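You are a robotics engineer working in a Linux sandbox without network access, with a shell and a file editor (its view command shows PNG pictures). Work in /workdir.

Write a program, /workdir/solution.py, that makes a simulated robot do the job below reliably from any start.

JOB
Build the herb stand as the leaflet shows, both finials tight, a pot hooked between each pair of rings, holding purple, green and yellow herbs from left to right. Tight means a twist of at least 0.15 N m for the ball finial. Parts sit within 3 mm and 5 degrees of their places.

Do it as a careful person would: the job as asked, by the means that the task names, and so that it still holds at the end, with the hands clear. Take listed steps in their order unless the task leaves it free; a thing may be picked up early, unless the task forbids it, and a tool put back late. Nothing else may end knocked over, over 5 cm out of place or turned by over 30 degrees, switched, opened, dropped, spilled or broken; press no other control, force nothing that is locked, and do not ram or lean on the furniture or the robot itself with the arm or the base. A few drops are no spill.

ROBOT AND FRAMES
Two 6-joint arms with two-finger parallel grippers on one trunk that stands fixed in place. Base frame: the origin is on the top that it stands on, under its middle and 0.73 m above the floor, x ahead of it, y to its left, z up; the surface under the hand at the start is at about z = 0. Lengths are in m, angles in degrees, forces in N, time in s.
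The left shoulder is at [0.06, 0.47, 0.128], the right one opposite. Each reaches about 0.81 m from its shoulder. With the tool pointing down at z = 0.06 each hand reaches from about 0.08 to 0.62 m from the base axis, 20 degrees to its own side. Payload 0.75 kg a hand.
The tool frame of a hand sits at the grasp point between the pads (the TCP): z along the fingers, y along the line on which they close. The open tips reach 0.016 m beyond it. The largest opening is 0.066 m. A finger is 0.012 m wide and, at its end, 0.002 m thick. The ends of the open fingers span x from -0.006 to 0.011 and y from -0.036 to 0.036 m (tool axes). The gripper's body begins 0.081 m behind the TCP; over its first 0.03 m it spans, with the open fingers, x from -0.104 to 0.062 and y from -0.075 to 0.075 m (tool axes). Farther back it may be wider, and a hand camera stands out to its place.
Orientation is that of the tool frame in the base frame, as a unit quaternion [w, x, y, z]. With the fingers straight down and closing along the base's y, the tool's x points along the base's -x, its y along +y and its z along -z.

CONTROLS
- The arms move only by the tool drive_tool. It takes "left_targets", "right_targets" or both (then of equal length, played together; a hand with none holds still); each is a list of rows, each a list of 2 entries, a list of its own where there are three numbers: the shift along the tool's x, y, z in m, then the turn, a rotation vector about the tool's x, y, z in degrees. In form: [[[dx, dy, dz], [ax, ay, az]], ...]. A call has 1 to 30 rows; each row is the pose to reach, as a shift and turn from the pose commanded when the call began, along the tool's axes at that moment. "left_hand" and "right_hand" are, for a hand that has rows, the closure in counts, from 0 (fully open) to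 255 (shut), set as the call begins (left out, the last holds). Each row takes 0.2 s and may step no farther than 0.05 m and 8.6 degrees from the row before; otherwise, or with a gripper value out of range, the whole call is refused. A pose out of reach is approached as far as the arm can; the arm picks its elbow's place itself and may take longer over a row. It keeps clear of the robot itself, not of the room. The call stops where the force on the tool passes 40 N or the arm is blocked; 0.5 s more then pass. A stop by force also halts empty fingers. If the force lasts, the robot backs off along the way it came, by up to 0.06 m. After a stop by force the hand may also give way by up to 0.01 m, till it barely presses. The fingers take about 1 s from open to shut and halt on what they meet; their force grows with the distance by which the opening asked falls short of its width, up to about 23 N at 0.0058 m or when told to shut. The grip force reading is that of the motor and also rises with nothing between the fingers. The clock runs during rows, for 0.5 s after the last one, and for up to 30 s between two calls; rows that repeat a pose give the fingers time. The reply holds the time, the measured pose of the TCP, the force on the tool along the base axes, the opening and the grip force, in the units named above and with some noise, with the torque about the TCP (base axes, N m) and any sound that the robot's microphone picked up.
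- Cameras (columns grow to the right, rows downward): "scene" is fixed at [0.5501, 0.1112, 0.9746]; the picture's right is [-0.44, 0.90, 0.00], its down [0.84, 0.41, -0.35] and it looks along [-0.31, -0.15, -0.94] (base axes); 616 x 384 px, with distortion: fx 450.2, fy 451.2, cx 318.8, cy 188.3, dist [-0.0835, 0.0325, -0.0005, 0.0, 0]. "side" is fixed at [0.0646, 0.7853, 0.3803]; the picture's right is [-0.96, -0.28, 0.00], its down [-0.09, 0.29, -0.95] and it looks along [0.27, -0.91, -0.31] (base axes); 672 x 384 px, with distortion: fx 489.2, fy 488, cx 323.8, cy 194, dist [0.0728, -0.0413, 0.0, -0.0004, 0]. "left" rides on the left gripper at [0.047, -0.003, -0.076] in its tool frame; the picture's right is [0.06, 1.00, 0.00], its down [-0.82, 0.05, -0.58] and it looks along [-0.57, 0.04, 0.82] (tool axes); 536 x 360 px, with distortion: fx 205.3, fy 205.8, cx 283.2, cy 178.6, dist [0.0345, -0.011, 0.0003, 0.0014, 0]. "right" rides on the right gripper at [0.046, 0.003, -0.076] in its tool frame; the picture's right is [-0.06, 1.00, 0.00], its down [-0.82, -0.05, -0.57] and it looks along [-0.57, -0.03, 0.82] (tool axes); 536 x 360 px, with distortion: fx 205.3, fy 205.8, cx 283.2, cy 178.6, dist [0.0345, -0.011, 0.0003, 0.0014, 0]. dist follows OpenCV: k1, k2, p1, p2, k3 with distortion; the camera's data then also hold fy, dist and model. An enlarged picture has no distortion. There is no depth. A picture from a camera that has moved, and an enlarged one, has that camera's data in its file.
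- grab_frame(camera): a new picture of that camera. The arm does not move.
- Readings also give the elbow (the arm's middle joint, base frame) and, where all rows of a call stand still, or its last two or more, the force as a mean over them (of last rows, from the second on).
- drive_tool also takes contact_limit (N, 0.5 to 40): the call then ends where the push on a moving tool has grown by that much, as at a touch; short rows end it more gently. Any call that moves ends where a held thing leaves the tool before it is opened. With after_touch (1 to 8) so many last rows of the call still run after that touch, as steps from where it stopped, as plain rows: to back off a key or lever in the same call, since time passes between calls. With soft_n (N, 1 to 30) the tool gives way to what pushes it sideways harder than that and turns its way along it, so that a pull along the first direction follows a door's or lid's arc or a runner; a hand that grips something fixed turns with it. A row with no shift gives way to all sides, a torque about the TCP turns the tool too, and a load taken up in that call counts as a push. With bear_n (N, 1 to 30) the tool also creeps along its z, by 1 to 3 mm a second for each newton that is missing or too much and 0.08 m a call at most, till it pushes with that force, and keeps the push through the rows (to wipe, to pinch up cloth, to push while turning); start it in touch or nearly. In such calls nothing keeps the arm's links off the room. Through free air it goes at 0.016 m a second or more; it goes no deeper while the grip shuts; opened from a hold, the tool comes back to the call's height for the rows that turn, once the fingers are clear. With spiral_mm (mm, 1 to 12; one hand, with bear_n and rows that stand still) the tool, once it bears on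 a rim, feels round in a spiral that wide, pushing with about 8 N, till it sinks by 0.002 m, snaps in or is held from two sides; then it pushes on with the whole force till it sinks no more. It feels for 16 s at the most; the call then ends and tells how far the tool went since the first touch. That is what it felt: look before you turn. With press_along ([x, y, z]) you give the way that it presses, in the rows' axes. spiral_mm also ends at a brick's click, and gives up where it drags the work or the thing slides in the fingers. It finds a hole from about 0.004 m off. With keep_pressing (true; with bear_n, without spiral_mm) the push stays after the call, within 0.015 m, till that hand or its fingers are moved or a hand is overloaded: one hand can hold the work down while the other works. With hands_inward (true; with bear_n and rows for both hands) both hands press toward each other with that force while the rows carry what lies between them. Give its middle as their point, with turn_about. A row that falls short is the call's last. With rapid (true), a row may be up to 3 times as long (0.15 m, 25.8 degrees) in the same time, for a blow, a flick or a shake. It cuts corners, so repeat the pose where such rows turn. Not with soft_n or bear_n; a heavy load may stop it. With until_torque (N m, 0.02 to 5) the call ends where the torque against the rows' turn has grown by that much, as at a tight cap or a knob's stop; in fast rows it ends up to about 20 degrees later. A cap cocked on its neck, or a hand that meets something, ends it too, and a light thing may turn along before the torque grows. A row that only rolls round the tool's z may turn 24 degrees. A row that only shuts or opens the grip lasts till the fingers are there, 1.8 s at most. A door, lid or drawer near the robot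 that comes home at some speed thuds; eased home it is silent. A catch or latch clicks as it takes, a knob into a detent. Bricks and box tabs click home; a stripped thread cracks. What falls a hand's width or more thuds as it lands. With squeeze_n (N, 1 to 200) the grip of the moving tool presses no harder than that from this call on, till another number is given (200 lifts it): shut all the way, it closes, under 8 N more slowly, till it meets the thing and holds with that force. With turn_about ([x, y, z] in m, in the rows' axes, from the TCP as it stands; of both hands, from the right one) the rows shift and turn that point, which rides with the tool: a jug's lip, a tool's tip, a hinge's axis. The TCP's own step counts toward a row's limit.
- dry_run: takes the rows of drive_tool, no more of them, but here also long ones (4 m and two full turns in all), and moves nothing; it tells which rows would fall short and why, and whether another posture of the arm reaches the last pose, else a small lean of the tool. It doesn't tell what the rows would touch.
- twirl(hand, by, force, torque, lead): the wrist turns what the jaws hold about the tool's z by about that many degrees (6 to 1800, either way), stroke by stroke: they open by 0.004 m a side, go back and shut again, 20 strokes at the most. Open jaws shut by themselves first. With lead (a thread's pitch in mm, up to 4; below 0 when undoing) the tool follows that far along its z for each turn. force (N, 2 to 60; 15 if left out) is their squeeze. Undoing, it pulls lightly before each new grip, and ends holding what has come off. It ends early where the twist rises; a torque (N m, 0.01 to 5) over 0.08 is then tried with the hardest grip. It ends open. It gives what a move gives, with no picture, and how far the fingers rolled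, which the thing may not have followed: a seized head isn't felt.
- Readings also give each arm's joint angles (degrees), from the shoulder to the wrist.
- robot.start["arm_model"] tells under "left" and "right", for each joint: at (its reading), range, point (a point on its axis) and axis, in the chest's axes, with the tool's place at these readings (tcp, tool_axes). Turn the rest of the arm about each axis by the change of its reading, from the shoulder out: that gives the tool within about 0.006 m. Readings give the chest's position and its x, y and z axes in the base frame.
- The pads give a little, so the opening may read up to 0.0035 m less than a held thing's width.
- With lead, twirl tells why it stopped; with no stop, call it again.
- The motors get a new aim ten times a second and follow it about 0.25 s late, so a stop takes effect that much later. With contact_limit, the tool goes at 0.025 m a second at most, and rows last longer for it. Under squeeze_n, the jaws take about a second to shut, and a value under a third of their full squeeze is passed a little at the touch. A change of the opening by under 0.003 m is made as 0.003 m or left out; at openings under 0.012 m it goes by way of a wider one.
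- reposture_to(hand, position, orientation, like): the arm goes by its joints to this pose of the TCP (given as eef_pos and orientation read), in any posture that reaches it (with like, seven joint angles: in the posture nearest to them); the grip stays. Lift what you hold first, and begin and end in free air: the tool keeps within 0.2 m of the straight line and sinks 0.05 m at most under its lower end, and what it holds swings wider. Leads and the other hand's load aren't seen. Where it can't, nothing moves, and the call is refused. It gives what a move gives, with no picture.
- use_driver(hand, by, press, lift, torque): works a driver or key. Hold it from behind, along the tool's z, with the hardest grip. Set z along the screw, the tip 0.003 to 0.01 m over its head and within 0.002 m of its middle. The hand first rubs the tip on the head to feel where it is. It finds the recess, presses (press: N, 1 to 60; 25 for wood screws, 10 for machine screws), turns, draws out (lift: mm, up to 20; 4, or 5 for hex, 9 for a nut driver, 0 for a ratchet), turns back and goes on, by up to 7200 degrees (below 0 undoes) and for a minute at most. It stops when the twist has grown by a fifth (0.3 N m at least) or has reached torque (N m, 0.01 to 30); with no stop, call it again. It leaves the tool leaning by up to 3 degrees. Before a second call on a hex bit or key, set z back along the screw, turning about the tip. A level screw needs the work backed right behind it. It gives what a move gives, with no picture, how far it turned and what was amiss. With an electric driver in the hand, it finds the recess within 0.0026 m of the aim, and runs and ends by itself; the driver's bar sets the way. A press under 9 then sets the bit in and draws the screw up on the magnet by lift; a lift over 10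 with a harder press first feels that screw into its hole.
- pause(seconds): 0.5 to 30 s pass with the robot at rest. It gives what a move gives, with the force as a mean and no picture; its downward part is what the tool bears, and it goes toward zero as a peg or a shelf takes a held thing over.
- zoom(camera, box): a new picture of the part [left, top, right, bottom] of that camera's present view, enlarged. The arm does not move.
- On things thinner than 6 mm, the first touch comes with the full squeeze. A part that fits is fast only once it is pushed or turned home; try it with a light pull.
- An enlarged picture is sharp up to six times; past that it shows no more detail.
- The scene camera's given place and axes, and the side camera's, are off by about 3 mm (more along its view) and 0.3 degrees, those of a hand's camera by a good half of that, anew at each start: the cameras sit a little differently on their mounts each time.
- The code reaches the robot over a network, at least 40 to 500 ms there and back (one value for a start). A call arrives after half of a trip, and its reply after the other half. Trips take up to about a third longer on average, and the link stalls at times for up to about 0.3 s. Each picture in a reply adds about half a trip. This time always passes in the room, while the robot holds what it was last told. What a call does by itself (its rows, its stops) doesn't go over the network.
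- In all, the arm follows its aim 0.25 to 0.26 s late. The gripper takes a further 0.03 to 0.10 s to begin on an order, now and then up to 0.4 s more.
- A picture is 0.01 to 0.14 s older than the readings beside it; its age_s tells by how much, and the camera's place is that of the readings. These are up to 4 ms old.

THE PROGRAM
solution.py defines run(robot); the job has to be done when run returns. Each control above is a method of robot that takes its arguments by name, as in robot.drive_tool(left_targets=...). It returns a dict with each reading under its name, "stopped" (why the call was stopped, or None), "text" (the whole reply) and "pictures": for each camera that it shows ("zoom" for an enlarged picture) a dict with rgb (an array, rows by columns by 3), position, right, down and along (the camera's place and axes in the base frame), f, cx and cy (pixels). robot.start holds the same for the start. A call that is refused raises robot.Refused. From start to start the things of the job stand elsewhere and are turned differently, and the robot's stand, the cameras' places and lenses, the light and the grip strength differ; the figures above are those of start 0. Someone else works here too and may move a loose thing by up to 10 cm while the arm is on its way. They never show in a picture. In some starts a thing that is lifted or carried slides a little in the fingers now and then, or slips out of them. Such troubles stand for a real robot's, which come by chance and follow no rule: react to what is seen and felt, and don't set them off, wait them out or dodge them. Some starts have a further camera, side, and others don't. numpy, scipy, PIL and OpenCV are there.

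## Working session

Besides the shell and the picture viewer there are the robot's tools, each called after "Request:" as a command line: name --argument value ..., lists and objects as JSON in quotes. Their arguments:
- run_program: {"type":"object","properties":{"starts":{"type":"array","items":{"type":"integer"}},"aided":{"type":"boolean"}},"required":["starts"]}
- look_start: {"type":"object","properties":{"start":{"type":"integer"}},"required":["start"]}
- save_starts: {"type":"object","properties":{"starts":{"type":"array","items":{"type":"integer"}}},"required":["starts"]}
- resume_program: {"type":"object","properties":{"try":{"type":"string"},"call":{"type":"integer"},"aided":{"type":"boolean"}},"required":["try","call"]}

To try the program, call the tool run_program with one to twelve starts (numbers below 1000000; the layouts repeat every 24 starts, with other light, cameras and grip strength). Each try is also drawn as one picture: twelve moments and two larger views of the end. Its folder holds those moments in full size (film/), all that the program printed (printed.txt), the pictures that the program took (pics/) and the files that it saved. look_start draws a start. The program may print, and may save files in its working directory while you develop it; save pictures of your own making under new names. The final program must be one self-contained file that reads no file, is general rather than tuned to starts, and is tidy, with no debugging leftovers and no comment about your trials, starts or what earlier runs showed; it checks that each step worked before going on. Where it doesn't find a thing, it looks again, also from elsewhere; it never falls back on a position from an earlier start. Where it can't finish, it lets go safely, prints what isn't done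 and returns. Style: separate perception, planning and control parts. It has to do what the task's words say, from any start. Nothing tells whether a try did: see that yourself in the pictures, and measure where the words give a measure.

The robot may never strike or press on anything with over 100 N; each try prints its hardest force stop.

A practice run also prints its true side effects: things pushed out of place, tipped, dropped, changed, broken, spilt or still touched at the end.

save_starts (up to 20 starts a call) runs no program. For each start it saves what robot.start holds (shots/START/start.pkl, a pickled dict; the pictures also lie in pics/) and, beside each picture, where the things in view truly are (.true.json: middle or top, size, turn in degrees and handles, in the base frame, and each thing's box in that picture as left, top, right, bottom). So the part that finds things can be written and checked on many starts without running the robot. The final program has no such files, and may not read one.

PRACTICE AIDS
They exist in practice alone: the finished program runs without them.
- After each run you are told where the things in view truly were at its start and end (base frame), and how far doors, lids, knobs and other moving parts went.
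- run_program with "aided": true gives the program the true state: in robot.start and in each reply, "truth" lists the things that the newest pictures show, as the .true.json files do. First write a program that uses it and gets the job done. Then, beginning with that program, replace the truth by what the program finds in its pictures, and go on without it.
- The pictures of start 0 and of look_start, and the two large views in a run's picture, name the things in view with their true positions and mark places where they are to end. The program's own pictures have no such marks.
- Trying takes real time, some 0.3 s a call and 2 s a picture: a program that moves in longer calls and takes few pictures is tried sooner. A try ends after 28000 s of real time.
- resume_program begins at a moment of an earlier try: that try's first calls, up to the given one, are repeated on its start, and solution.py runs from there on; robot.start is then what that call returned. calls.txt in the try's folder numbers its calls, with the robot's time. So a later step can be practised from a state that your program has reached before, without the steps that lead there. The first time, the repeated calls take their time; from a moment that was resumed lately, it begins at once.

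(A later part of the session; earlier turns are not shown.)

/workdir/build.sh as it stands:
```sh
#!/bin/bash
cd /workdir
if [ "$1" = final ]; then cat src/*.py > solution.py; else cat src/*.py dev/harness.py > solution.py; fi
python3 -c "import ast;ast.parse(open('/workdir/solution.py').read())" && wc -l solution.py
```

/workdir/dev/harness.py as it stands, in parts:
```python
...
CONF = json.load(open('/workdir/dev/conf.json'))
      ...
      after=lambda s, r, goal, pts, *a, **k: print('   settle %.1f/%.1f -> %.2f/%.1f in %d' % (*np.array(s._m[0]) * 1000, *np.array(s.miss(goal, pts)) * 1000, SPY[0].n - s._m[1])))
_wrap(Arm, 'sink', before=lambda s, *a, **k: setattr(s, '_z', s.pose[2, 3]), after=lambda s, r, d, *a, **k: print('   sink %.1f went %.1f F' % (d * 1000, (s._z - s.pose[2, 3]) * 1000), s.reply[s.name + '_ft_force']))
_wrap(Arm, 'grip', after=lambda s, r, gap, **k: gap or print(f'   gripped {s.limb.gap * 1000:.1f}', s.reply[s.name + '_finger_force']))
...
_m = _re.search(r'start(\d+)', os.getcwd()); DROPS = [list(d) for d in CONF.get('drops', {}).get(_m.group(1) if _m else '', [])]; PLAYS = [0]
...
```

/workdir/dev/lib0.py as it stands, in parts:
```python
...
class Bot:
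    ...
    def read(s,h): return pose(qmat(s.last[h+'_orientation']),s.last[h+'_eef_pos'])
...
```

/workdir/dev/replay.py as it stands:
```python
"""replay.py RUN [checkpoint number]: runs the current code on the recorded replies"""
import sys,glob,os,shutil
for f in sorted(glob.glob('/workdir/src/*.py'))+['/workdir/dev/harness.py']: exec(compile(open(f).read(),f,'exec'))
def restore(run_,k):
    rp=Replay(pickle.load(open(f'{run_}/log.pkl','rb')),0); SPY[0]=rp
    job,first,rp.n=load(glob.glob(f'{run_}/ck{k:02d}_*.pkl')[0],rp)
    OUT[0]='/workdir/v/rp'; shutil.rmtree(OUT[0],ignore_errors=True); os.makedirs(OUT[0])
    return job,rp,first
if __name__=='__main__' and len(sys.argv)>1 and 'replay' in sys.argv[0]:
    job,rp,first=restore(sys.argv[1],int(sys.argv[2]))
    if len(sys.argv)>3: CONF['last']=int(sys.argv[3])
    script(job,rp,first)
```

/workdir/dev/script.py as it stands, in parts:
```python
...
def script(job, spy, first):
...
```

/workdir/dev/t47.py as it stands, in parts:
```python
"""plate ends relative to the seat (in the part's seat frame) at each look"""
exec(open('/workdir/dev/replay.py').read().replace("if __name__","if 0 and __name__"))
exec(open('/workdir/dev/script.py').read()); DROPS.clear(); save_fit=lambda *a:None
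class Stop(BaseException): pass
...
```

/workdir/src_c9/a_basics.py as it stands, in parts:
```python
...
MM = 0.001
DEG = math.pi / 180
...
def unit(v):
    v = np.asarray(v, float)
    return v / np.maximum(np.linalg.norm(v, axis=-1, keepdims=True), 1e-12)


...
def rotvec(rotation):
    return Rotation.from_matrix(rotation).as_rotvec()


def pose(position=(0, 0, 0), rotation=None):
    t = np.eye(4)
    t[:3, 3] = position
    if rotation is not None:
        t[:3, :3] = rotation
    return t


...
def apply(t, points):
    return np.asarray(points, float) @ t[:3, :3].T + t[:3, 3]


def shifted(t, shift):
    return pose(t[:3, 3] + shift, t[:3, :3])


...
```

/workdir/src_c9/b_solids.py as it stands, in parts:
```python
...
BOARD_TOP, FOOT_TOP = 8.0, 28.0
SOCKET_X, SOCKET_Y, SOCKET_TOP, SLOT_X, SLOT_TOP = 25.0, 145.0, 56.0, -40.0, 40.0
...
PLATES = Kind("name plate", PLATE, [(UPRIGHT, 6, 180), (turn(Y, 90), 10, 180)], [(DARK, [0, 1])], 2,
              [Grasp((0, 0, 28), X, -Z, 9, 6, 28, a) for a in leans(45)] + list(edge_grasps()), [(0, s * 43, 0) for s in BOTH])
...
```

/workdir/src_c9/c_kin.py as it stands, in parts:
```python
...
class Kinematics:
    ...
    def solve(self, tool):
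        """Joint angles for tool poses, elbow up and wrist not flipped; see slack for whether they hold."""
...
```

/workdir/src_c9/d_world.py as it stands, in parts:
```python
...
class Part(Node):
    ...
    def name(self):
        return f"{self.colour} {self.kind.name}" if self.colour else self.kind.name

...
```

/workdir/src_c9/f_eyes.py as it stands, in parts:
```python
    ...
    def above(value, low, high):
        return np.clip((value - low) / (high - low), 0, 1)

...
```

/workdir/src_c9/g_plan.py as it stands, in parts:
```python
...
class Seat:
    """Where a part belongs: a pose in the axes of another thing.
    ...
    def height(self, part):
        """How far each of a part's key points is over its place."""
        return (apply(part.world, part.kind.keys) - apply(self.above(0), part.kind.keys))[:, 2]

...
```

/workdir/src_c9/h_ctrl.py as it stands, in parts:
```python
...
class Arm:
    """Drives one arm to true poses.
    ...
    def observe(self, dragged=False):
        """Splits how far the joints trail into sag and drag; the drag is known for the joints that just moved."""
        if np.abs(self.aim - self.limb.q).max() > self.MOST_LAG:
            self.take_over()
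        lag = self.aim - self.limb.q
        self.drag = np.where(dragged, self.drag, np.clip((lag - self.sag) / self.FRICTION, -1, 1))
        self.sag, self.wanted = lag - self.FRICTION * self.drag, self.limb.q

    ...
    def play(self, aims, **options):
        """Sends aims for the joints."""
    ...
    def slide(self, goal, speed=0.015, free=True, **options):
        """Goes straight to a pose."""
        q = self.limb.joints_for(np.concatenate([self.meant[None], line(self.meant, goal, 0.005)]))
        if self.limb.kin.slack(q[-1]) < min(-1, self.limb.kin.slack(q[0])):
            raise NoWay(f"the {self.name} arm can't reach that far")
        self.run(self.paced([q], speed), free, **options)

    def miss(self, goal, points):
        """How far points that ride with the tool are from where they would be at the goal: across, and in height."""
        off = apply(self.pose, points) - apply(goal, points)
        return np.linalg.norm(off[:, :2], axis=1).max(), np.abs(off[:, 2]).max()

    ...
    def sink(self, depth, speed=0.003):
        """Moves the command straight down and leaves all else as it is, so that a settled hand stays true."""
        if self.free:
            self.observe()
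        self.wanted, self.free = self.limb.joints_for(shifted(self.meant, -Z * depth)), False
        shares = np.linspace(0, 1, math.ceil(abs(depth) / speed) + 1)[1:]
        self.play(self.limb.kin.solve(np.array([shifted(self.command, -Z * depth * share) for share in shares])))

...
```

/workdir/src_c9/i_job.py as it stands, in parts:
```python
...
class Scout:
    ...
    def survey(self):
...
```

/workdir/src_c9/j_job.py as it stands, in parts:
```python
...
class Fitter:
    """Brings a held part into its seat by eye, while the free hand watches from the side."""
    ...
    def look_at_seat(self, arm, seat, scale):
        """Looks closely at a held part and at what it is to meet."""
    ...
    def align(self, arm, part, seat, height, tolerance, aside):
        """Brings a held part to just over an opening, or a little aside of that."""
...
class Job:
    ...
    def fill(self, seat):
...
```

```bash
cd /workdir && cat > dev/t48.py <<'E'
"""drift of the hand in sinks at gates"""
exec(open('/workdir/dev/replay.py').read().replace("if __name__","if 0 and __name__"))
exec(open('/workdir/dev/script.py').read()); DROPS.clear(); save_fit=lambda *a:None
class Stop(BaseException): pass
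so=sys.stdout; G=[0]
_pg=Fitter.pass_gate
def pg(s,arm,part,seat,gate):
    G[0]=(part,seat,gate); r=_pg(s,arm,part,seat,gate); G[0]=0
    print('   ',r,file=so)
    if r: raise Stop
    return r
Fitter.pass_gate=pg
_sk=Arm.sink
def sk(s,d,*a):
    if not G[0]: return _sk(s,d,*a)
    part,seat,gate=G[0]; k0=apply(part.world,part.kind.keys).mean(0); q0,a0=s.limb.q,s.aim; h=(seat.height(part).min()-gate)*1000
    _sk(s,d,*a); k=(apply(part.world,part.kind.keys).mean(0)-k0)*1000; out=unit((k0-s.limb.kin.shoulder)*[1,1,0])
    print('  %s h%4.1f cmd%4.1f: rad %4.1f tan %4.1f z %4.1f'%(s.name[0],h,d*1000,k@out,k@np.cross(Z,out),k[2]),'daim',(s.aim-a0)[[1,2,4]],'dq',(s.limb.q-q0)[[1,2,4]],'lag',(a0-q0)[[1,2,4]],'F',s.reply[s.name+'_ft_force'][2],file=so)
Arm.sink=sk
for a in sys.argv[1:]:
    run,k=a.split(':'); job,rp,first=restore('runs/'+run,int(k)); sys.stdout=io.StringIO(); print(a,file=so); CONF['last']=int(k)
    try: script(job,rp,first)
    except Stop: pass
    except Exception as e: print('end',repr(e)[:80],file=so)
    sys.stdout=so
E
(OMP_NUM_THREADS=1 python3 dev/t48.py 030_start{73,75,76,53,80}:3 > /tmp/a.txt 2>&1 &); OMP_NUM_THREADS=1 python3 dev/t48.py 030_start{81,55}:3 030_start{73,75,76,80}:{1,2} > /tmp/b.txt 2>&1; sleep 10; cat /tmp/a.txt /tmp/b.txt | tr -s ' '
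```

```text
030_start73:3
 r h 2.0 cmd 6.7: rad 0.1 tan 0.7 z -4.0 daim [ 0.44 0.62 -1.05] dq [ 0.07 0.69 -1.03] lag [-0.17 0.33 -0.09] F 1.1
 r h-1.8 cmd 3.0: rad 0.4 tan -0.4 z -2.8 daim [ 0.2 0.27 -0.47] dq [ 0.29 0.08 -0.32] lag [ 0.2 0.26 -0.12] F 2.3
 True
030_start75:3
 r h 3.6 cmd 7.7: rad 1.4 tan -0.4 z -4.1 daim [ 0.46 0.75 -1.22] dq [ 0.17 0.52 -1.1 ] lag [ 0.06 0.11 -0.2 ] F 1.9
 r h-0.8 cmd 3.0: rad 0.5 tan -0.0 z -1.2 daim [ 0.19 0.28 -0.47] dq [ 0.09 0.09 -0.28] lag [ 0.35 0.34 -0.31] F 4.9
 r h-2.0 cmd 3.0: rad -0.3 tan -0.6 z -0.6 daim [ 0.19 0.27 -0.47] dq [-0.02 0.15 -0.13] lag [ 0.45 0.53 -0.49] F 7.8
 r h-8.3 cmd 2.0: rad 0.0 tan 0.0 z 0.0 daim [ 0.13 0.19 -0.31] dq [0. 0. 0.] lag [-0.84 0.82 -0.55] F 0.7
 True
030_start76:3
 r h 4.9 cmd 9.2: rad 1.8 tan -0.3 z -4.9 daim [ 0.58 0.86 -1.43] dq [ 0.26 0.64 -1.44] lag [ 0.01 0.36 -0.43] F 2.1
 r h-0.4 cmd 3.0: rad -0.2 tan -0.3 z -1.3 daim [ 0.2 0.27 -0.46] dq [-0.01 0.28 -0.36] lag [ 0.33 0.58 -0.42] F 6.6
 r h-1.7 cmd 3.0: rad -0.1 tan -0.2 z -1.2 daim [ 0.2 0.26 -0.46] dq [ 0.04 0.19 -0.25] lag [ 0.54 0.57 -0.52] F 9.3
 r h-8.1 cmd 2.0: rad -0.4 tan -0.2 z -1.0 daim [ 0.13 0.18 -0.31] dq [-0.04 0.28 -0.26] lag [-0.33 0.4 -0.14] F 5.6
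 False
 r h 1.8 cmd 6.2: rad 0.9 tan -0.2 z -2.1 daim [ 0.33 0.65 -0.98] dq [-0.01 0.46 -0.82] lag [-0.04 0.32 -0.28] F 2.9
 r h-0.1 cmd 3.0: rad 0.4 tan -0.2 z -1.2 daim [ 0.17 0.3 -0.47] dq [ 0.11 0.05 -0.2 ] lag [ 0.31 0.51 -0.44] F 5.8
 r h-1.3 cmd 3.0: rad -0.6 tan -0.6 z -2.1 daim [ 0.17 0.29 -0.46] dq [-0.09 0.58 -0.58] lag [ 0.36 0.76 -0.71] F 7.9
 r h-7.8 cmd 2.0: rad 0.4 tan -0.1 z -0.4 daim [ 0.11 0.2 -0.31] dq [-0.08 0.24 -0.37] lag [-0.72 0.87 -0.7 ] F 1.6
 True
030_start53:3
 r h 1.6 cmd 5.7: rad 2.0 tan -0.3 z -3.0 daim [ 0.37 0.51 -0.88] dq [ 0.27 0.21 -0.9 ] lag [ 0.3 0.19 -0.45] F 2.1
 r h-1.6 cmd 3.0: rad -0.2 tan 0.1 z -3.7 daim [ 0.2 0.26 -0.46] dq [ 0.19 0.42 -0.61] lag [ 0.41 0.5 -0.43] F 2.2
 True
030_start80:3
 r h 2.5 cmd 6.8: rad 3.1 tan 0.0 z 0.3 daim [ 0.51 0.54 -0.98] dq [-0.01 0.24 -1.1 ] lag [-0.22 0.13 -0.41] F 1.9
 r h 2.5 cmd 3.0: rad 0.3 tan -0.2 z -1.2 daim [ 0.23 0.23 -0.43] dq [ 0.09 0.12 -0.28] lag [ 0.3 0.43 -0.29] F 3.6
 r h 1.2 cmd 3.0: rad 0.2 tan 0.6 z -2.9 daim [ 0.24 0.22 -0.43] dq [ 0.21 0.3 -0.53] lag [ 0.45 0.54 -0.45] F 4.5
 r h-4.0 cmd 2.0: rad 0.0 tan -0.2 z -0.2 daim [ 0.16 0.15 -0.28] dq [-0.04 0.14 -0.2 ] lag [-0.19 0.51 0.09] F 4.4
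 False
 r h 3.3 cmd 7.4: rad 1.4 tan 0.0 z -4.6 daim [ 0.54 0.6 -1.08] dq [ 0.34 0.49 -1.12] lag [ 0.21 0.31 -0.29] F 2.2
 r h-1.5 cmd 3.0: rad 0.6 tan -0.0 z -0.3 daim [ 0.23 0.23 -0.43] dq [ 0.06 -0.02 -0.19] lag [ 0.41 0.41 -0.25] F 4.7
 r h-1.9 cmd 3.0: rad 1.0 tan -0.2 z -0.4 daim [ 0.23 0.22 -0.43] dq [-0.01 0.23 -0.53] lag [ 0.57 0.66 -0.49] F 6.8
 r h-4.5 cmd 2.0: rad -0.0 tan -0.2 z -0.1 daim [ 0.15 0.16 -0.29] dq [-0.13 0.31 -0.39] lag [-0.76 0.65 -0.03] F 2.6
 False
 r h 3.8 cmd 8.0: rad 1.9 tan -0.5 z -2.3 daim [ 0.54 0.69 -1.18] dq [ 0.04 0.55 -1.24] lag [-0.25 0.59 -0.63] F 1.8
 r h 1.3 cmd 3.0: rad -0.3 tan -0.2 z -2.7 daim [ 0.21 0.25 -0.44] dq [ 0.12 0.34 -0.44] lag [ 0.25 0.73 -0.58] F 1.3
 r h-1.5 cmd 3.0: rad 1.1 tan 0.2 z -1.1 daim [ 0.22 0.24 -0.44] dq [ 0.11 0.1 -0.47] lag [ 0.35 0.63 -0.58] F 3.8
 r h-4.4 cmd 2.0: rad -0.2 tan -0.3 z -0.8 daim [ 0.14 0.16 -0.29] dq [ 0.04 0.07 -0.07] lag [-0.41 0.76 -0. ] F 4.7
 False
 r h 4.8 cmd 8.9: rad 1.1 tan -0.8 z -7.2 daim [ 0.57 0.79 -1.33] dq [ 0.5 0.6 -1.28] lag [ 0.19 0.6 -0.46] F 3.0
 r h-2.5 cmd 3.0: rad 0.3 tan -0.4 z -0.3 daim [ 0.2 0.25 -0.45] dq [ 0. 0.07 -0.16] lag [ 0.26 0.79 -0.5 ] F 7.3
 r h-2.8 cmd 3.0: rad -0.3 tan -0.5 z -1.4 daim [ 0.21 0.25 -0.44] dq [-0.07 0.42 -0.47] lag [ 0.46 0.97 -0.79] F 9.3
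 True
030_start81:3
 l h 2.3 cmd 6.4: rad 0.4 tan 0.1 z -3.4 daim [ 0.38 0.63 -1.01] dq [-0.02 0.7 -1.04] lag [-0.03 0.38 -0.28] F 3.7
 l h-1.3 cmd 3.0: rad -0.3 tan 0.4 z -1.3 daim [ 0.18 0.29 -0.47] dq [ 0.02 0.22 -0.24] lag [ 0.37 0.31 -0.25] F 7.6
 l h-2.6 cmd 3.0: rad -0.2 tan 0.2 z -0.9 daim [ 0.19 0.28 -0.47] dq [ 0.02 0.14 -0.16] lag [ 0.53 0.38 -0.48] F 9.2
 l h-12.4 cmd 2.0: rad 0.1 tan 0.0 z 0.0 daim [ 0.12 0.19 -0.32] dq [-0.14 0.24 -0.31] lag [-1.12 0.5 -0.13] F 1.9
 True
030_start55:3
 l h 1.8 cmd 6.1: rad 1.3 tan -0.9 z -2.7 daim [ 0.44 0.55 -0.96] dq [ 0.29 0.13 -0.63] lag [0.32 0.06 0.03] F 5.9
 l h-0.8 cmd 3.0: rad -0.5 tan 0.3 z -4.1 daim [ 0.22 0.26 -0.47] dq [ 0.18 0.55 -0.81] lag [ 0.47 0.48 -0.3 ] F 2.4
 True
030_start73:1
 l h 6.0 cmd10.0: rad 1.3 tan 0.4 z -6.9 daim [ 0.31 1.49 -1.8 ] dq [-0.15 1.54 -2. ] lag [-0.5 0.35 -0.37] F 0.9
 l h-1.0 cmd 3.0: rad -0.4 tan -0.2 z -2.5 daim [ 0.1 0.43 -0.54] dq [ 0.01 0.47 -0.48] lag [-0.04 0.3 -0.18] F 1.6
 True
030_start73:2
 r h 2.9 cmd 7.0: rad 0.1 tan 0.1 z -5.9 daim [ 0.31 0.98 -1.29] dq [ 0.27 0.82 -1.08] lag [ 0.25 0.35 -0.28] F 2.1
 r h-2.9 cmd 3.0: rad -0.2 tan -0.1 z -3.7 daim [ 0.14 0.41 -0.55] dq [ 0.13 0.57 -0.69] lag [ 0.3 0.52 -0.49] F 1.3
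 True
030_start75:1
 l h 4.3 cmd 8.4: rad 1.1 tan 0.1 z -7.6 daim [ 0.23 1.28 -1.51] dq [ 0.14 1.25 -1.65] lag [-0.2 0.73 -0.66] F 3.0
 True
030_start75:2
 r h 4.3 cmd 8.3: rad 0.7 tan 0.1 z -6.5 daim [ 0.33 1.18 -1.5 ] dq [ 0.01 1.24 -1.61] lag [ 0.04 0.43 -0.51] F 1.8
 r h-2.3 cmd 3.0: rad 0.5 tan 0.2 z -2.5 daim [ 0.13 0.41 -0.54] dq [ 0.19 0.22 -0.41] lag [ 0.35 0.37 -0.4 ] F 1.7
 True
030_start76:1
 l h 4.9 cmd 8.9: rad 0.6 tan 0.0 z -6.9 daim [ 0.31 1.28 -1.59] dq [-0.03 1.38 -1.72] lag [-0.27 0.4 -0.57] F 0.5
 l h-2.1 cmd 3.0: rad -0.3 tan -0.1 z -2.6 daim [ 0.12 0.42 -0.54] dq [ 0.05 0.44 -0.49] lag [ 0.07 0.31 -0.44] F 0.9
 True
030_start76:2
 r h 6.1 cmd10.3: rad 0.5 tan 0.0 z -8.1 daim [ 0.28 1.57 -1.85] dq [-0.1 1.71 -2.03] lag [-0.43 0.43 -0.51] F 0.4
 r h-2.1 cmd 3.0: rad 0.7 tan -0.1 z -0.8 daim [ 0.09 0.44 -0.54] dq [ 0.04 0.1 -0.25] lag [-0.06 0.29 -0.34] F 4.7
 r h-2.9 cmd 3.0: rad -0.2 tan 0.4 z -3.7 daim [ 0.1 0.44 -0.53] dq [-0.05 0.79 -0.87] lag [-0. 0.64 -0.62] F 1.6
 True
030_start80:1
 l h 5.3 cmd 9.3: rad 0.4 tan -0.2 z -7.0 daim [ 0.21 1.47 -1.69] dq [-0.09 1.49 -1.7 ] lag [-0.6 0.34 -0.27] F 0.6
 l h-1.8 cmd 3.0: rad 0.2 tan 0.1 z -2.2 daim [ 0.08 0.46 -0.54] dq [-0. 0.43 -0.51] lag [-0.3 0.32 -0.25] F 0.4
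 True
030_start80:2
 r h 5.5 cmd 9.6: rad 0.6 tan 0.0 z -8.0 daim [ 0.18 1.56 -1.74] dq [ 0.01 1.53 -1.78] lag [-0.95 0.42 -0.45] F 0.8
 r h-2.6 cmd 3.0: rad 0.5 tan -0.1 z -0.8 daim [ 0.07 0.47 -0.54] dq [-0. 0.16 -0.27] lag [-0.78 0.45 -0.4 ] F 5.7
 True
```

```bash
cd /workdir; cat runs/030_start{73,75,76,78,80,81}/dev.txt | grep -a "settle" | awk '{n=$NF; c[n]++; s+=n; t++} END {for (k=1;k<=12;k++) printf("%d:%d ",k,c[k]); print "mean",s/t,"n",t}'; ls dev | tr '\n' ' '
```

```text
1:71 2:35 3:45 4:35 5:24 6:24 7:11 8:9 9:6 10:6 11:3 12:14 mean 4.0424 n 283
ba.py ba2.py ba3.py brief.sh common.py conf.json dimfit.py dims.json est.pkl fing.py geo.py harness.py kin1.py lib0.py moves.py pic.py replay.py s_self.py script.py script_main.py show.sh sm2.sh smoke.py t1.py t10.py t11.py t12.py t13.py t2.py t20.py t21.py t22.py t23.py t24.py t25.py t26.py t27.py t28.py t29.py t3.py t30.py t31.py t32.py t33.py t34.py t35.py t36.py t37.py t38.py t39.py t4.py t40.py t41.py t42.py t43.py t44.py t45.py t46.py t47.py t48.py t5.py t6.py t7.py t8.py t9.py x_parts.py x_screw.py x_slot.py 
```

```bash
cd /workdir && for r in runs/027_start* runs/029_start{25,27,30,32,33,52} runs/030_start{58,73,75,76,78,80,81}; do echo -n "${r:5}: "; grep -a "=== step\| gate " $r/dev.txt | awk '/step/{printf(" %s:",$3)} /gate/{printf("%s",substr($2,1,1))} END{print ""}'; done
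```

```text
027_start24:  1:T 2:T 3:T 4:TT 5:T 6:T 7:T 8:T 9:T 10:T 11:T 12:T 13:T
027_start25:  1:T 2:T 3:FT 4:TT 5:T 6:T 7:T 8:T 9:T 10:T 11:
027_start27:  1:T 2:T 3:FT 4:TT 5:T 6:T 7:T 8:T 9:T 10:T 11:
027_start28:  1:T 2:T 3:FFFT 4:TT 5:T 6:T 7:T 8:T 9:T 10:T 11:T 12:T 13:T
027_start29:  1:T 2:T 3:T 4:TT 5:T 6:T 7:T 8:T 9:T 10:T 11:T 12:T 13:T
027_start30:  1:T 2:T 3:FFFFT 4:TT 5:T 6:T 7:T 8:T 9:T 10:T 11:T 12:T 13:
027_start31:  1:T 2:T 3:FFFT 4:TT 5:T 6:T 7:T 8:T 9:T 10:T 11:T 12:T 13:T
027_start32:  1:T 2:T 3:FFT 4:TT 5:T 6:T 7:T
027_start33:  1:T 2:T 3:FFT 4:TT 5:T 6:T 7:T 8:T 9:T 10:T 11:
027_start34:  1:T 2:T 3:T 4:TT 5:T 6:T 7:T 8:T 9:T 10:T 11:T 12:T 13:T
027_start35:  1:T 2:T 3:FFT 4:TT 5:T 6:T 7:T 8:T 9:T 10:T 11:T 12:T 13:T
029_start25:  1:T 2:T 3:T 4:TT 5:T 6:T 7:T 8:T 9:T 10:T 11:T 12:T 13:T
029_start27:  1:T 2:T 3:T 4:TTT 5:T 6:T 7:T 8:T 9:T 10:T 11:T 12:T 13:T
029_start30:  1:T 2:T 3:FFFT 4:TT 5:T 6:T 7:T 8:T 9:T 10:T 11:T 12:T 13:T
029_start32:  1:T 2:T 3:FT 4:TT 5:T 6:T 7:T 8:T 9:T 10:T 11:T 12:T 13:T
029_start33:  1:T 2:T 3:FFT 4:TT 5:T 6:T 7:T 8:T 9:T 10:T 11:T 12:T 13:T
029_start52:  1:T 2:T 3:T 4:TT 5:T 6:T 7:T 8:T 9:T 10:T 11:T 12:T 13:T
030_start58:  1:T 2:T 3:T 4:TT 5:T 6:T 7:T 8:T 9:T 10:T 11:T 12:T 13:T
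030_start73:  1:T 2:T 3:T 4:TT 5:T 6:T 7:T 8:T 9:T 10:T 11:T 12:T 13:T
030_start75:  1:T 2:T 3:T 4:TT 5:T 6:T 7:T 8:T 9:T 10:T 11:T 12:T 13:T
030_start76:  1:T 2:T 3:FT 4:TT 5:T 6:T 7:T 8:T 9:T 10:T 11:T 12:T 13:T
030_start78:  1:T 2:T 3:FFT 4:FTT 5:T 6:T 7:T 8:T 9:T 10:T 11:T 12:T 13:T
030_start80:  1:T 2:T 3:FFFT 4:TT 5:T 6:T 7:T 8:T 9:T 10:T 11:T 12:T 13:T
030_start81:  1:T 2:T 3:T 4:TT 5:T 6:T 7:T 8:T 9:T 10:T 11:T 12:T 13:T
```

```bash
cd /workdir && cat > dev/x_plate.py <<'E'
MODE = {'dither': 0, 'creep': 0}
def settle2(self, goal, points, tolerance, leeway=2.5 * MM):
    first = None
    for attempt in range(12):
        now, wanted = apply(self.pose, points), apply(goal, points)
        middle, gain = now.mean(0), 1.0 if attempt == 0 else 0.6
        shift = (wanted.mean(0) - middle) * [1, 1, self.miss(goal, points)[1] > leeway]
        spin = rotvec(goal[:3, :3] @ self.pose[:3, :3].T)
        spin[:2] *= np.linalg.norm(spin[:2]) > 0.6 * DEG
        command = pose(middle + gain * shift, Rotation.from_rotvec(gain * spin).as_matrix()) @ pose(-middle) @ self.command
        aim, up = self.limb.kin.solve(np.array([command, shifted(command, Z * 0.007)]))
        slop = 2 * self.FRICTION * np.sign(up - aim) * [0, 1, 1, 0, 1, 0] * MODE['dither']
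        self.play([aim + a * (up - aim) + b * slop for a, b in ((1, 1), (1, 1), (1, 0), (0.5, 0), (0.2, 0), (0, 0))[int(not MODE['dither']):]])
        self.free, first = True, first if attempt else command
        across, height = self.miss(goal, points)
        if across < tolerance * (1 + 0.1 * attempt) and height < leeway:
            break
    MODE['n'] = MODE.get('n', 0) + attempt + 1
def creep(self, arm, part, seat, gate):
    arm.observe(); arm.free = False
    goal = apply(seat.above(0), part.kind.keys).mean(0); h0 = seat.height(part).mean(); sent = 0; trace = []
    while seat.height(part).max() > gate - seat.entry and sent < h0 - gate + 0.010:
        off = (goal - apply(part.world, part.kind.keys).mean(0)) * [1, 1, 0]
        step = np.clip(0.7 * off, -0.001, 0.001) - Z * 0.0015; sent += 0.0015
        arm.play([arm.limb.kin.solve(shifted(arm.command, step))])
        e = (apply(part.world, part.kind.keys).mean(0) - goal) * 1000
        trace.append('(%.1f %.1f %.1f)' % (e[0], e[1], e[2] - gate * 1000))
    arm.wanted = arm.limb.q
    return ' '.join(trace)
def script(job, spy, first):
    job.scout.survey(); w = job.world; f = job.fitter
    seat = Seat("name plate", PLATES, w.foot, (SLOT_X, 0, FOOT_TOP), [(SLOT_TOP - FOOT_TOP, 0.35)])
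    def trials(arm, part, grasp, seat):
        gate, tol = seat.gates[0]; Arm.settle = settle2
        for k in range(12):
            v = (k + int(_m.group(1))) % 4; MODE.update(dither=v & 1, creep=v >> 1, n=0)
            f.align(arm, part, seat, gate + f.HOVER, tol, 0 * X)
            goal = apply(seat.above(0), part.kind.keys).mean(0); off = lambda: (apply(part.world, part.kind.keys).mean(0) - goal) * 1000 - Z * gate * 1000
            trace = '(%.1f %.1f %.1f) ' % tuple(off())
            if MODE['creep']: trace += creep(f, arm, part, seat, gate)
            else:
                for step in (seat.height(part).max() - gate + 0.004, 0.003, 0.003):
                    arm.sink(step); trace += '(%.1f %.1f %.1f) ' % tuple(off())
                    if seat.height(part).max() < gate - seat.entry: break
            f.look_at_seat(arm, seat, 0.5)
            print('TRIAL v%d' % v, arm.name[0], 'OK' if seat.height(part).max() < gate - 0.7 * seat.entry else 'no', 'n', MODE['n'], np.round((seat.height(part) - gate) * 1000, 1), trace)
            arm.slide(shifted(arm.pose, Z * (gate + 2 * f.HOVER - seat.height(part).min())), 0.008)
        raise KeyError('done')
    f.insert = trials
    try: job.fill(seat)
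    except KeyError: pass
E
echo '{"script":"x_plate.py","cap":1800}' > dev/conf.json; ./build.sh; python3 -c "
import ast;ast.parse(open('dev/x_plate.py').read())"
```

```text
2723 solution.py
```

Request:
run_program --starts '[28,30,59,80,78,35,31,33]' --aided true

```text
start 28: the program ran to its end; ended at 493 s after 480 calls; force stops 0; side effects: hr plate is still touched; picture: runs/031_start28/film.png
truly, at the start (base frame, m): name plate middle [0.425, 0.017, 0.026], turned -90.0 degrees; square post middle [0.39, -0.208, 0.086], turned -90.0 degrees; square rail middle [0.214, 0.017, 0.026], turned -90.0 degrees; hanging pot middle [0.376, 0.337, 0.049], turned -90.0 degrees; round rail middle [0.156, 0.017, 0.024], turned -90.0 degrees; purple lavender bunch middle [0.237, -0.28, 0.06], turned 2.0 degrees; yellow camomile bunch middle [0.397, -0.303, 0.06], turned -90.0 degrees; hanging pot middle [0.248, 0.348, 0.049], turned -147.0 degrees; green basil bunch middle [0.329, -0.337, 0.06], turned 8.0 degrees; square post middle [0.39, 0.242, 0.086], turned -90.0 degrees; hanging pot middle [0.216, 0.242, 0.049], turned -90.0 degrees; ball finial middle [0.31, 0.242, 0.027], turned -90.0 degrees; ball finial middle [0.302, -0.207, 0.022], turned 151.0 degrees; herb stand foot middle [0.31, 0.017, 0.032], turned -90.0 degrees; white work board middle [0.29, 0.017, 0.017], turned -90.0 degrees; leaflet middle [0.572, -0.028, 0.133], turned -93.0 degrees
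truly, at the end (base frame, m): name plate middle [0.269, 0.016, 0.062], turned -90.0 degrees; square post middle [0.39, -0.208, 0.086], turned -90.0 degrees; square rail middle [0.214, 0.017, 0.026], turned -90.0 degrees; hanging pot middle [0.376, 0.337, 0.049], turned -90.0 degrees; round rail middle [0.156, 0.017, 0.024], turned -90.0 degrees; purple lavender bunch middle [0.237, -0.28, 0.06], turned 2.0 degrees; yellow camomile bunch middle [0.397, -0.303, 0.06], turned -90.0 degrees; hanging pot middle [0.248, 0.348, 0.049], turned -147.0 degrees; green basil bunch middle [0.329, -0.337, 0.06], turned 8.0 degrees; square post middle [0.39, 0.242, 0.086], turned -90.0 degrees; hanging pot middle [0.216, 0.242, 0.049], turned -90.0 degrees; ball finial middle [0.31, 0.242, 0.027], turned -90.0 degrees; ball finial middle [0.301, -0.209, 0.021], turned -135.0 degrees; herb stand foot middle [0.31, 0.017, 0.032], turned -90.0 degrees; white work board middle [0.29, 0.017, 0.017], turned -90.0 degrees; leaflet middle [0.572, -0.028, 0.133], turned -93.0 degrees

start 30: the program ran to its end; ended at 440 s after 426 calls; force stops 0; side effects: hr plate is still touched; picture: runs/031_start30/film.png
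truly, at the start (base frame, m): name plate middle [0.375, -0.033, 0.026], turned -90.0 degrees; square post middle [0.34, -0.258, 0.086], turned -90.0 degrees; square rail middle [0.164, -0.033, 0.026], turned -90.0 degrees; hanging pot middle [0.326, 0.287, 0.049], turned -90.0 degrees; round rail middle [0.106, -0.033, 0.024], turned -90.0 degrees; purple lavender bunch middle [0.494, -0.341, 0.022], turned 82.0 degrees; yellow camomile bunch middle [0.221, -0.487, 0.022], turned -179.0 degrees; hanging pot middle [0.211, 0.287, 0.049], turned -90.0 degrees; green basil bunch middle [0.203, -0.268, 0.06], turned 120.0 degrees; square post middle [0.34, 0.192, 0.086], turned -90.0 degrees; hanging pot middle [0.166, 0.192, 0.049], turned -90.0 degrees; ball finial middle [0.26, 0.192, 0.027], turned -90.0 degrees; ball finial middle [0.26, -0.258, 0.027], turned -90.0 degrees; leaflet middle [0.524, 0.02, 0.133], turned -93.0 degrees; herb stand foot middle [0.26, -0.033, 0.032], turned -90.0 degrees; white work board middle [0.24, -0.033, 0.017], turned -90.0 degrees
truly, at the end (base frame, m): name plate middle [0.22, -0.033, 0.063], turned -90.0 degrees; square post middle [0.34, -0.258, 0.086], turned -90.0 degrees; square rail middle [0.164, -0.033, 0.026], turned -90.0 degrees; hanging pot middle [0.326, 0.287, 0.049], turned -90.0 degrees; round rail middle [0.106, -0.033, 0.024], turned -90.0 degrees; purple lavender bunch middle [0.494, -0.341, 0.022], turned 82.0 degrees; yellow camomile bunch middle [0.221, -0.487, 0.022], turned -179.0 degrees; hanging pot middle [0.211, 0.287, 0.049], turned -90.0 degrees; green basil bunch middle [0.203, -0.268, 0.06], turned 120.0 degrees; square post middle [0.34, 0.192, 0.086], turned -90.0 degrees; hanging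 pot middle [0.166, 0.192, 0.049], turned -90.0 degrees; ball finial middle [0.26, 0.192, 0.027], turned -90.0 degrees; ball finial middle [0.26, -0.258, 0.027], turned -90.0 degrees; herb stand foot middle [0.26, -0.033, 0.032], turned -90.0 degrees; white work board middle [0.24, -0.033, 0.017], turned -90.0 degrees; leaflet middle [0.524, 0.02, 0.133], turned -93.0 degrees

start 59: the program ran to its end; ended at 486 s after 472 calls; force stops 0; side effects: hr plate is still touched; picture: runs/031_start59/film.png
truly, at the start (base frame, m): name plate middle [0.375, 0.017, 0.026], turned -90.0 degrees; square post middle [0.34, -0.208, 0.086], turned -90.0 degrees; square rail middle [0.164, 0.017, 0.026], turned -90.0 degrees; hanging pot middle [0.326, 0.337, 0.049], turned -90.0 degrees; round rail middle [0.106, 0.017, 0.024], turned -90.0 degrees; purple lavender bunch middle [0.254, -0.43, 0.022], turned -159.0 degrees; yellow camomile bunch middle [0.282, -0.284, 0.06], turned 50.0 degrees; hanging pot middle [0.211, 0.337, 0.049], turned -90.0 degrees; green basil bunch middle [0.116, -0.26, 0.06], turned 71.0 degrees; square post middle [0.34, 0.242, 0.086], turned -90.0 degrees; hanging pot middle [0.166, 0.242, 0.049], turned -90.0 degrees; ball finial middle [0.273, 0.25, 0.022], turned 113.0 degrees; ball finial middle [0.26, -0.208, 0.027], turned -90.0 degrees; herb stand foot middle [0.26, 0.017, 0.032], turned -90.0 degrees; leaflet middle [0.538, 0.074, 0.133], turned -90.0 degrees; white work board middle [0.24, 0.017, 0.017], turned -90.0 degrees
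truly, at the end (base frame, m): name plate middle [0.22, 0.018, 0.067], turned -90.0 degrees; square post middle [0.34, -0.208, 0.086], turned -90.0 degrees; square rail middle [0.164, 0.017, 0.026], turned -90.0 degrees; hanging pot middle [0.326, 0.337, 0.049], turned -90.0 degrees; round rail middle [0.106, 0.017, 0.024], turned -90.0 degrees; purple lavender bunch middle [0.254, -0.43, 0.022], turned -159.0 degrees; yellow camomile bunch middle [0.282, -0.284, 0.06], turned 50.0 degrees; hanging pot middle [0.211, 0.337, 0.049], turned -90.0 degrees; green basil bunch middle [0.116, -0.26, 0.06], turned 71.0 degrees; square post middle [0.34, 0.242, 0.086], turned -90.0 degrees; hanging pot middle [0.166, 0.242, 0.049], turned -90.0 degrees; ball finial middle [0.275, 0.251, 0.021], turned 39.0 degrees; ball finial middle [0.26, -0.208, 0.027], turned -90.0 degrees; herb stand foot middle [0.26, 0.017, 0.032], turned -90.0 degrees; white work board middle [0.24, 0.017, 0.017], turned -90.0 degrees; teal work board middle [0.185, 0.017, -0.204], turned -90.0 degrees

start 80: the program ran to its end; ended at 547 s after 476 calls; force stops 0; side effects: hr plate is still touched; picture: runs/031_start80/film.png
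truly, at the start (base frame, m): name plate middle [0.475, 0.017, 0.026], turned -90.0 degrees; square post middle [0.44, -0.208, 0.086], turned -90.0 degrees; square rail middle [0.264, 0.017, 0.026], turned -90.0 degrees; hanging pot middle [0.426, 0.337, 0.049], turned -90.0 degrees; round rail middle [0.206, 0.017, 0.024], turned -90.0 degrees; purple lavender bunch middle [0.474, -0.287, 0.06], turned 179.0 degrees; yellow camomile bunch middle [0.462, -0.425, 0.022], turned -175.0 degrees; hanging pot middle [0.298, 0.326, 0.049], turned 88.0 degrees; green basil bunch middle [0.28, -0.314, 0.06], turned -170.0 degrees; square post middle [0.44, 0.242, 0.086], turned -90.0 degrees; hanging pot middle [0.266, 0.242, 0.049], turned -90.0 degrees; ball finial middle [0.36, 0.242, 0.027], turned -90.0 degrees; ball finial middle [0.36, -0.208, 0.027], turned -90.0 degrees; herb stand foot middle [0.36, 0.017, 0.032], turned -90.0 degrees; white work board middle [0.34, 0.017, 0.017], turned -90.0 degrees; leaflet middle [0.623, -0.066, 0.133], turned -93.0 degrees
truly, at the end (base frame, m): name plate middle [0.319, 0.019, 0.062], turned -90.0 degrees; square post middle [0.44, -0.208, 0.086], turned -90.0 degrees; square rail middle [0.264, 0.017, 0.026], turned -90.0 degrees; hanging pot middle [0.426, 0.337, 0.049], turned -90.0 degrees; round rail middle [0.206, 0.017, 0.024], turned -90.0 degrees; purple lavender bunch middle [0.474, -0.287, 0.06], turned 179.0 degrees; yellow camomile bunch middle [0.462, -0.425, 0.022], turned -175.0 degrees; hanging pot middle [0.298, 0.326, 0.049], turned 88.0 degrees; green basil bunch middle [0.28, -0.314, 0.06], turned -170.0 degrees; square post middle [0.44, 0.242, 0.086], turned -90.0 degrees; hanging pot middle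 [0.266, 0.242, 0.049], turned -90.0 degrees; ball finial middle [0.36, 0.242, 0.027], turned -90.0 degrees; ball finial middle [0.36, -0.208, 0.027], turned -90.0 degrees; herb stand foot middle [0.36, 0.017, 0.032], turned -90.0 degrees; white work board middle [0.34, 0.017, 0.017], turned -90.0 degrees; leaflet middle [0.623, -0.066, 0.133], turned -93.0 degrees

start 78: the program ran to its end; ended at 428 s after 432 calls; force stops 0; side effects: hr plate is still touched; picture: runs/031_start78/film.png
truly, at the start (base frame, m): name plate middle [0.375, -0.033, 0.026], turned -90.0 degrees; square post middle [0.34, -0.258, 0.086], turned -90.0 degrees; square rail middle [0.164, -0.033, 0.026], turned -90.0 degrees; hanging pot middle [0.326, 0.287, 0.049], turned -90.0 degrees; round rail middle [0.106, -0.033, 0.024], turned -90.0 degrees; purple lavender bunch middle [0.493, -0.341, 0.022], turned 82.0 degrees; yellow camomile bunch middle [0.22, -0.488, 0.022], turned -179.0 degrees; hanging pot middle [0.211, 0.287, 0.049], turned -90.0 degrees; green basil bunch middle [0.203, -0.268, 0.06], turned 120.0 degrees; square post middle [0.34, 0.192, 0.086], turned -90.0 degrees; hanging pot middle [0.166, 0.192, 0.049], turned -90.0 degrees; ball finial middle [0.26, 0.192, 0.027], turned -90.0 degrees; ball finial middle [0.26, -0.258, 0.027], turned -90.0 degrees; leaflet middle [0.524, 0.02, 0.133], turned -93.0 degrees; herb stand foot middle [0.26, -0.033, 0.032], turned -90.0 degrees; white work board middle [0.24, -0.033, 0.017], turned -90.0 degrees
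truly, at the end (base frame, m): name plate middle [0.219, -0.035, 0.063], turned -90.0 degrees; square post middle [0.34, -0.258, 0.086], turned -90.0 degrees; square rail middle [0.164, -0.033, 0.026], turned -90.0 degrees; hanging pot middle [0.326, 0.287, 0.049], turned -90.0 degrees; round rail middle [0.106, -0.033, 0.024], turned -90.0 degrees; purple lavender bunch middle [0.493, -0.341, 0.022], turned 82.0 degrees; yellow camomile bunch middle [0.22, -0.488, 0.022], turned -179.0 degrees; hanging pot middle [0.211, 0.287, 0.049], turned -90.0 degrees; green basil bunch middle [0.203, -0.268, 0.06], turned 120.0 degrees; square post middle [0.34, 0.192, 0.086], turned -90.0 degrees; hanging pot middle [0.166, 0.192, 0.049], turned -90.0 degrees; ball finial middle [0.26, 0.192, 0.027], turned -90.0 degrees; ball finial middle [0.26, -0.258, 0.027], turned -90.0 degrees; herb stand foot middle [0.26, -0.034, 0.032], turned -90.0 degrees; white work board middle [0.24, -0.033, 0.017], turned -90.0 degrees; leaflet middle [0.524, 0.02, 0.133], turned -93.0 degrees

start 35: the program ran to its end; ended at 469 s after 424 calls; force stops 0; side effects: hr plate is still touched; picture: runs/031_start35/film.png
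truly, at the start (base frame, m): name plate middle [0.375, 0.017, 0.026], turned -90.0 degrees; square post middle [0.34, -0.208, 0.086], turned -90.0 degrees; square rail middle [0.164, 0.017, 0.026], turned -90.0 degrees; hanging pot middle [0.326, 0.337, 0.049], turned -90.0 degrees; round rail middle [0.106, 0.017, 0.024], turned -90.0 degrees; purple lavender bunch middle [0.253, -0.43, 0.022], turned -159.0 degrees; yellow camomile bunch middle [0.282, -0.284, 0.06], turned 50.0 degrees; hanging pot middle [0.211, 0.337, 0.049], turned -90.0 degrees; green basil bunch middle [0.116, -0.26, 0.06], turned 71.0 degrees; square post middle [0.34, 0.242, 0.086], turned -90.0 degrees; hanging pot middle [0.166, 0.242, 0.049], turned -90.0 degrees; ball finial middle [0.273, 0.25, 0.022], turned 113.0 degrees; ball finial middle [0.26, -0.208, 0.027], turned -90.0 degrees; herb stand foot middle [0.26, 0.017, 0.032], turned -90.0 degrees; leaflet middle [0.538, 0.073, 0.133], turned -90.0 degrees; white work board middle [0.24, 0.017, 0.017], turned -90.0 degrees
truly, at the end (base frame, m): name plate middle [0.22, 0.018, 0.064], turned -90.0 degrees; square post middle [0.34, -0.208, 0.086], turned -90.0 degrees; square rail middle [0.164, 0.017, 0.026], turned -90.0 degrees; hanging pot middle [0.326, 0.337, 0.049], turned -90.0 degrees; round rail middle [0.106, 0.017, 0.024], turned -90.0 degrees; purple lavender bunch middle [0.253, -0.43, 0.022], turned -159.0 degrees; yellow camomile bunch middle [0.282, -0.284, 0.06], turned 50.0 degrees; hanging pot middle [0.211, 0.337, 0.049], turned -90.0 degrees; green basil bunch middle [0.116, -0.26, 0.06], turned 71.0 degrees; square post middle [0.34, 0.242, 0.086], turned -90.0 degrees; hanging pot middle [0.166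, 0.242, 0.049], turned -90.0 degrees; ball finial middle [0.275, 0.251, 0.021], turned 39.0 degrees; ball finial middle [0.26, -0.208, 0.027], turned -90.0 degrees; herb stand foot middle [0.26, 0.017, 0.032], turned -90.0 degrees; white work board middle [0.24, 0.017, 0.017], turned -90.0 degrees; leaflet middle [0.538, 0.073, 0.133], turned -90.0 degrees

start 31: the program ran to its end; ended at 648 s after 442 calls; force stops 0; side effects: hr plate is still touched; picture: runs/031_start31/film.png
truly, at the start (base frame, m): name plate middle [0.425, 0.017, 0.026], turned -90.0 degrees; square post middle [0.39, -0.208, 0.086], turned -90.0 degrees; square rail middle [0.214, 0.017, 0.026], turned -90.0 degrees; hanging pot middle [0.374, 0.318, 0.049], turned 25.0 degrees; round rail middle [0.156, 0.017, 0.024], turned -90.0 degrees; purple lavender bunch middle [0.438, -0.283, 0.06], turned 9.0 degrees; yellow camomile bunch middle [0.206, -0.287, 0.06], turned -158.0 degrees; hanging pot middle [0.261, 0.337, 0.049], turned -90.0 degrees; green basil bunch middle [0.035, -0.272, 0.022], turned -85.0 degrees; square post middle [0.39, 0.242, 0.086], turned -90.0 degrees; hanging pot middle [0.216, 0.242, 0.049], turned -90.0 degrees; ball finial middle [0.31, 0.242, 0.027], turned -90.0 degrees; ball finial middle [0.31, -0.208, 0.027], turned -90.0 degrees; herb stand foot middle [0.31, 0.017, 0.032], turned -90.0 degrees; white work board middle [0.29, 0.017, 0.017], turned -90.0 degrees; leaflet middle [0.563, -0.018, 0.133], turned -91.0 degrees
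truly, at the end (base frame, m): name plate middle [0.269, 0.018, 0.066], turned -90.0 degrees; square post middle [0.39, -0.208, 0.086], turned -90.0 degrees; square rail middle [0.214, 0.017, 0.026], turned -90.0 degrees; hanging pot middle [0.374, 0.318, 0.049], turned 25.0 degrees; round rail middle [0.156, 0.017, 0.024], turned -90.0 degrees; purple lavender bunch middle [0.438, -0.283, 0.06], turned 9.0 degrees; yellow camomile bunch middle [0.206, -0.287, 0.06], turned -158.0 degrees; hanging pot middle [0.261, 0.337, 0.049], turned -90.0 degrees; green basil bunch middle [0.035, -0.272, 0.022], turned -85.0 degrees; square post middle [0.39, 0.242, 0.086], turned -90.0 degrees; hanging pot middle [0.216, 0.242, 0.049], turned -90.0 degrees; ball finial middle [0.31, -0.208, 0.027], turned -90.0 degrees; herb stand foot middle [0.31, 0.017, 0.032], turned -90.0 degrees; white work board middle [0.29, 0.017, 0.017], turned -90.0 degrees; leaflet middle [0.563, -0.018, 0.133], turned -91.0 degrees

start 33: the program ran to its end; ended at 551 s after 509 calls; force stops 0; side effects: hr plate is still touched; picture: runs/031_start33/film.png
truly, at the start (base frame, m): name plate middle [0.375, 0.017, 0.026], turned -90.0 degrees; square post middle [0.34, -0.208, 0.086], turned -90.0 degrees; square rail middle [0.164, 0.017, 0.026], turned -90.0 degrees; hanging pot middle [0.304, 0.337, 0.049], turned -172.0 degrees; round rail middle [0.106, 0.017, 0.024], turned -90.0 degrees; purple lavender bunch middle [0.122, -0.34, 0.06], turned 59.0 degrees; yellow camomile bunch middle [0.268, -0.341, 0.06], turned -126.0 degrees; hanging pot middle [0.211, 0.337, 0.049], turned -90.0 degrees; green basil bunch middle [0.109, -0.245, 0.06], turned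 45.0 degrees; square post middle [0.34, 0.242, 0.086], turned -90.0 degrees; hanging pot middle [0.166, 0.242, 0.049], turned -90.0 degrees; ball finial middle [0.26, 0.242, 0.027], turned -90.0 degrees; ball finial middle [0.253, -0.22, 0.021], turned 12.0 degrees; herb stand foot middle [0.26, 0.017, 0.032], turned -90.0 degrees; white work board middle [0.24, 0.017, 0.017], turned -90.0 degrees; leaflet middle [0.512, 0.029, 0.133], turned -89.0 degrees
truly, at the end (base frame, m): name plate middle [0.22, 0.015, 0.068], turned -90.0 degrees; square post middle [0.34, -0.208, 0.086], turned -90.0 degrees; square rail middle [0.164, 0.017, 0.026], turned -90.0 degrees; hanging pot middle [0.304, 0.337, 0.049], turned -172.0 degrees; round rail middle [0.106, 0.017, 0.024], turned -90.0 degrees; purple lavender bunch middle [0.122, -0.34, 0.06], turned 59.0 degrees; yellow camomile bunch middle [0.268, -0.341, 0.06], turned -126.0 degrees; hanging pot middle [0.211, 0.337, 0.049], turned -90.0 degrees; green basil bunch middle [0.109, -0.245, 0.06], turned 45.0 degrees; square post middle [0.34, 0.242, 0.086], turned -90.0 degrees; hanging pot middle [0.166, 0.242, 0.049], turned -90.0 degrees; ball finial middle [0.26, 0.242, 0.027], turned -90.0 degrees; ball finial middle [0.253, -0.22, 0.021], turned 12.0 degrees; herb stand foot middle [0.26, 0.017, 0.032], turned -90.0 degrees; white work board middle [0.24, 0.017, 0.017], turned -90.0 degrees; leaflet middle [0.512, 0.029, 0.133], turned -89.0 degrees
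```

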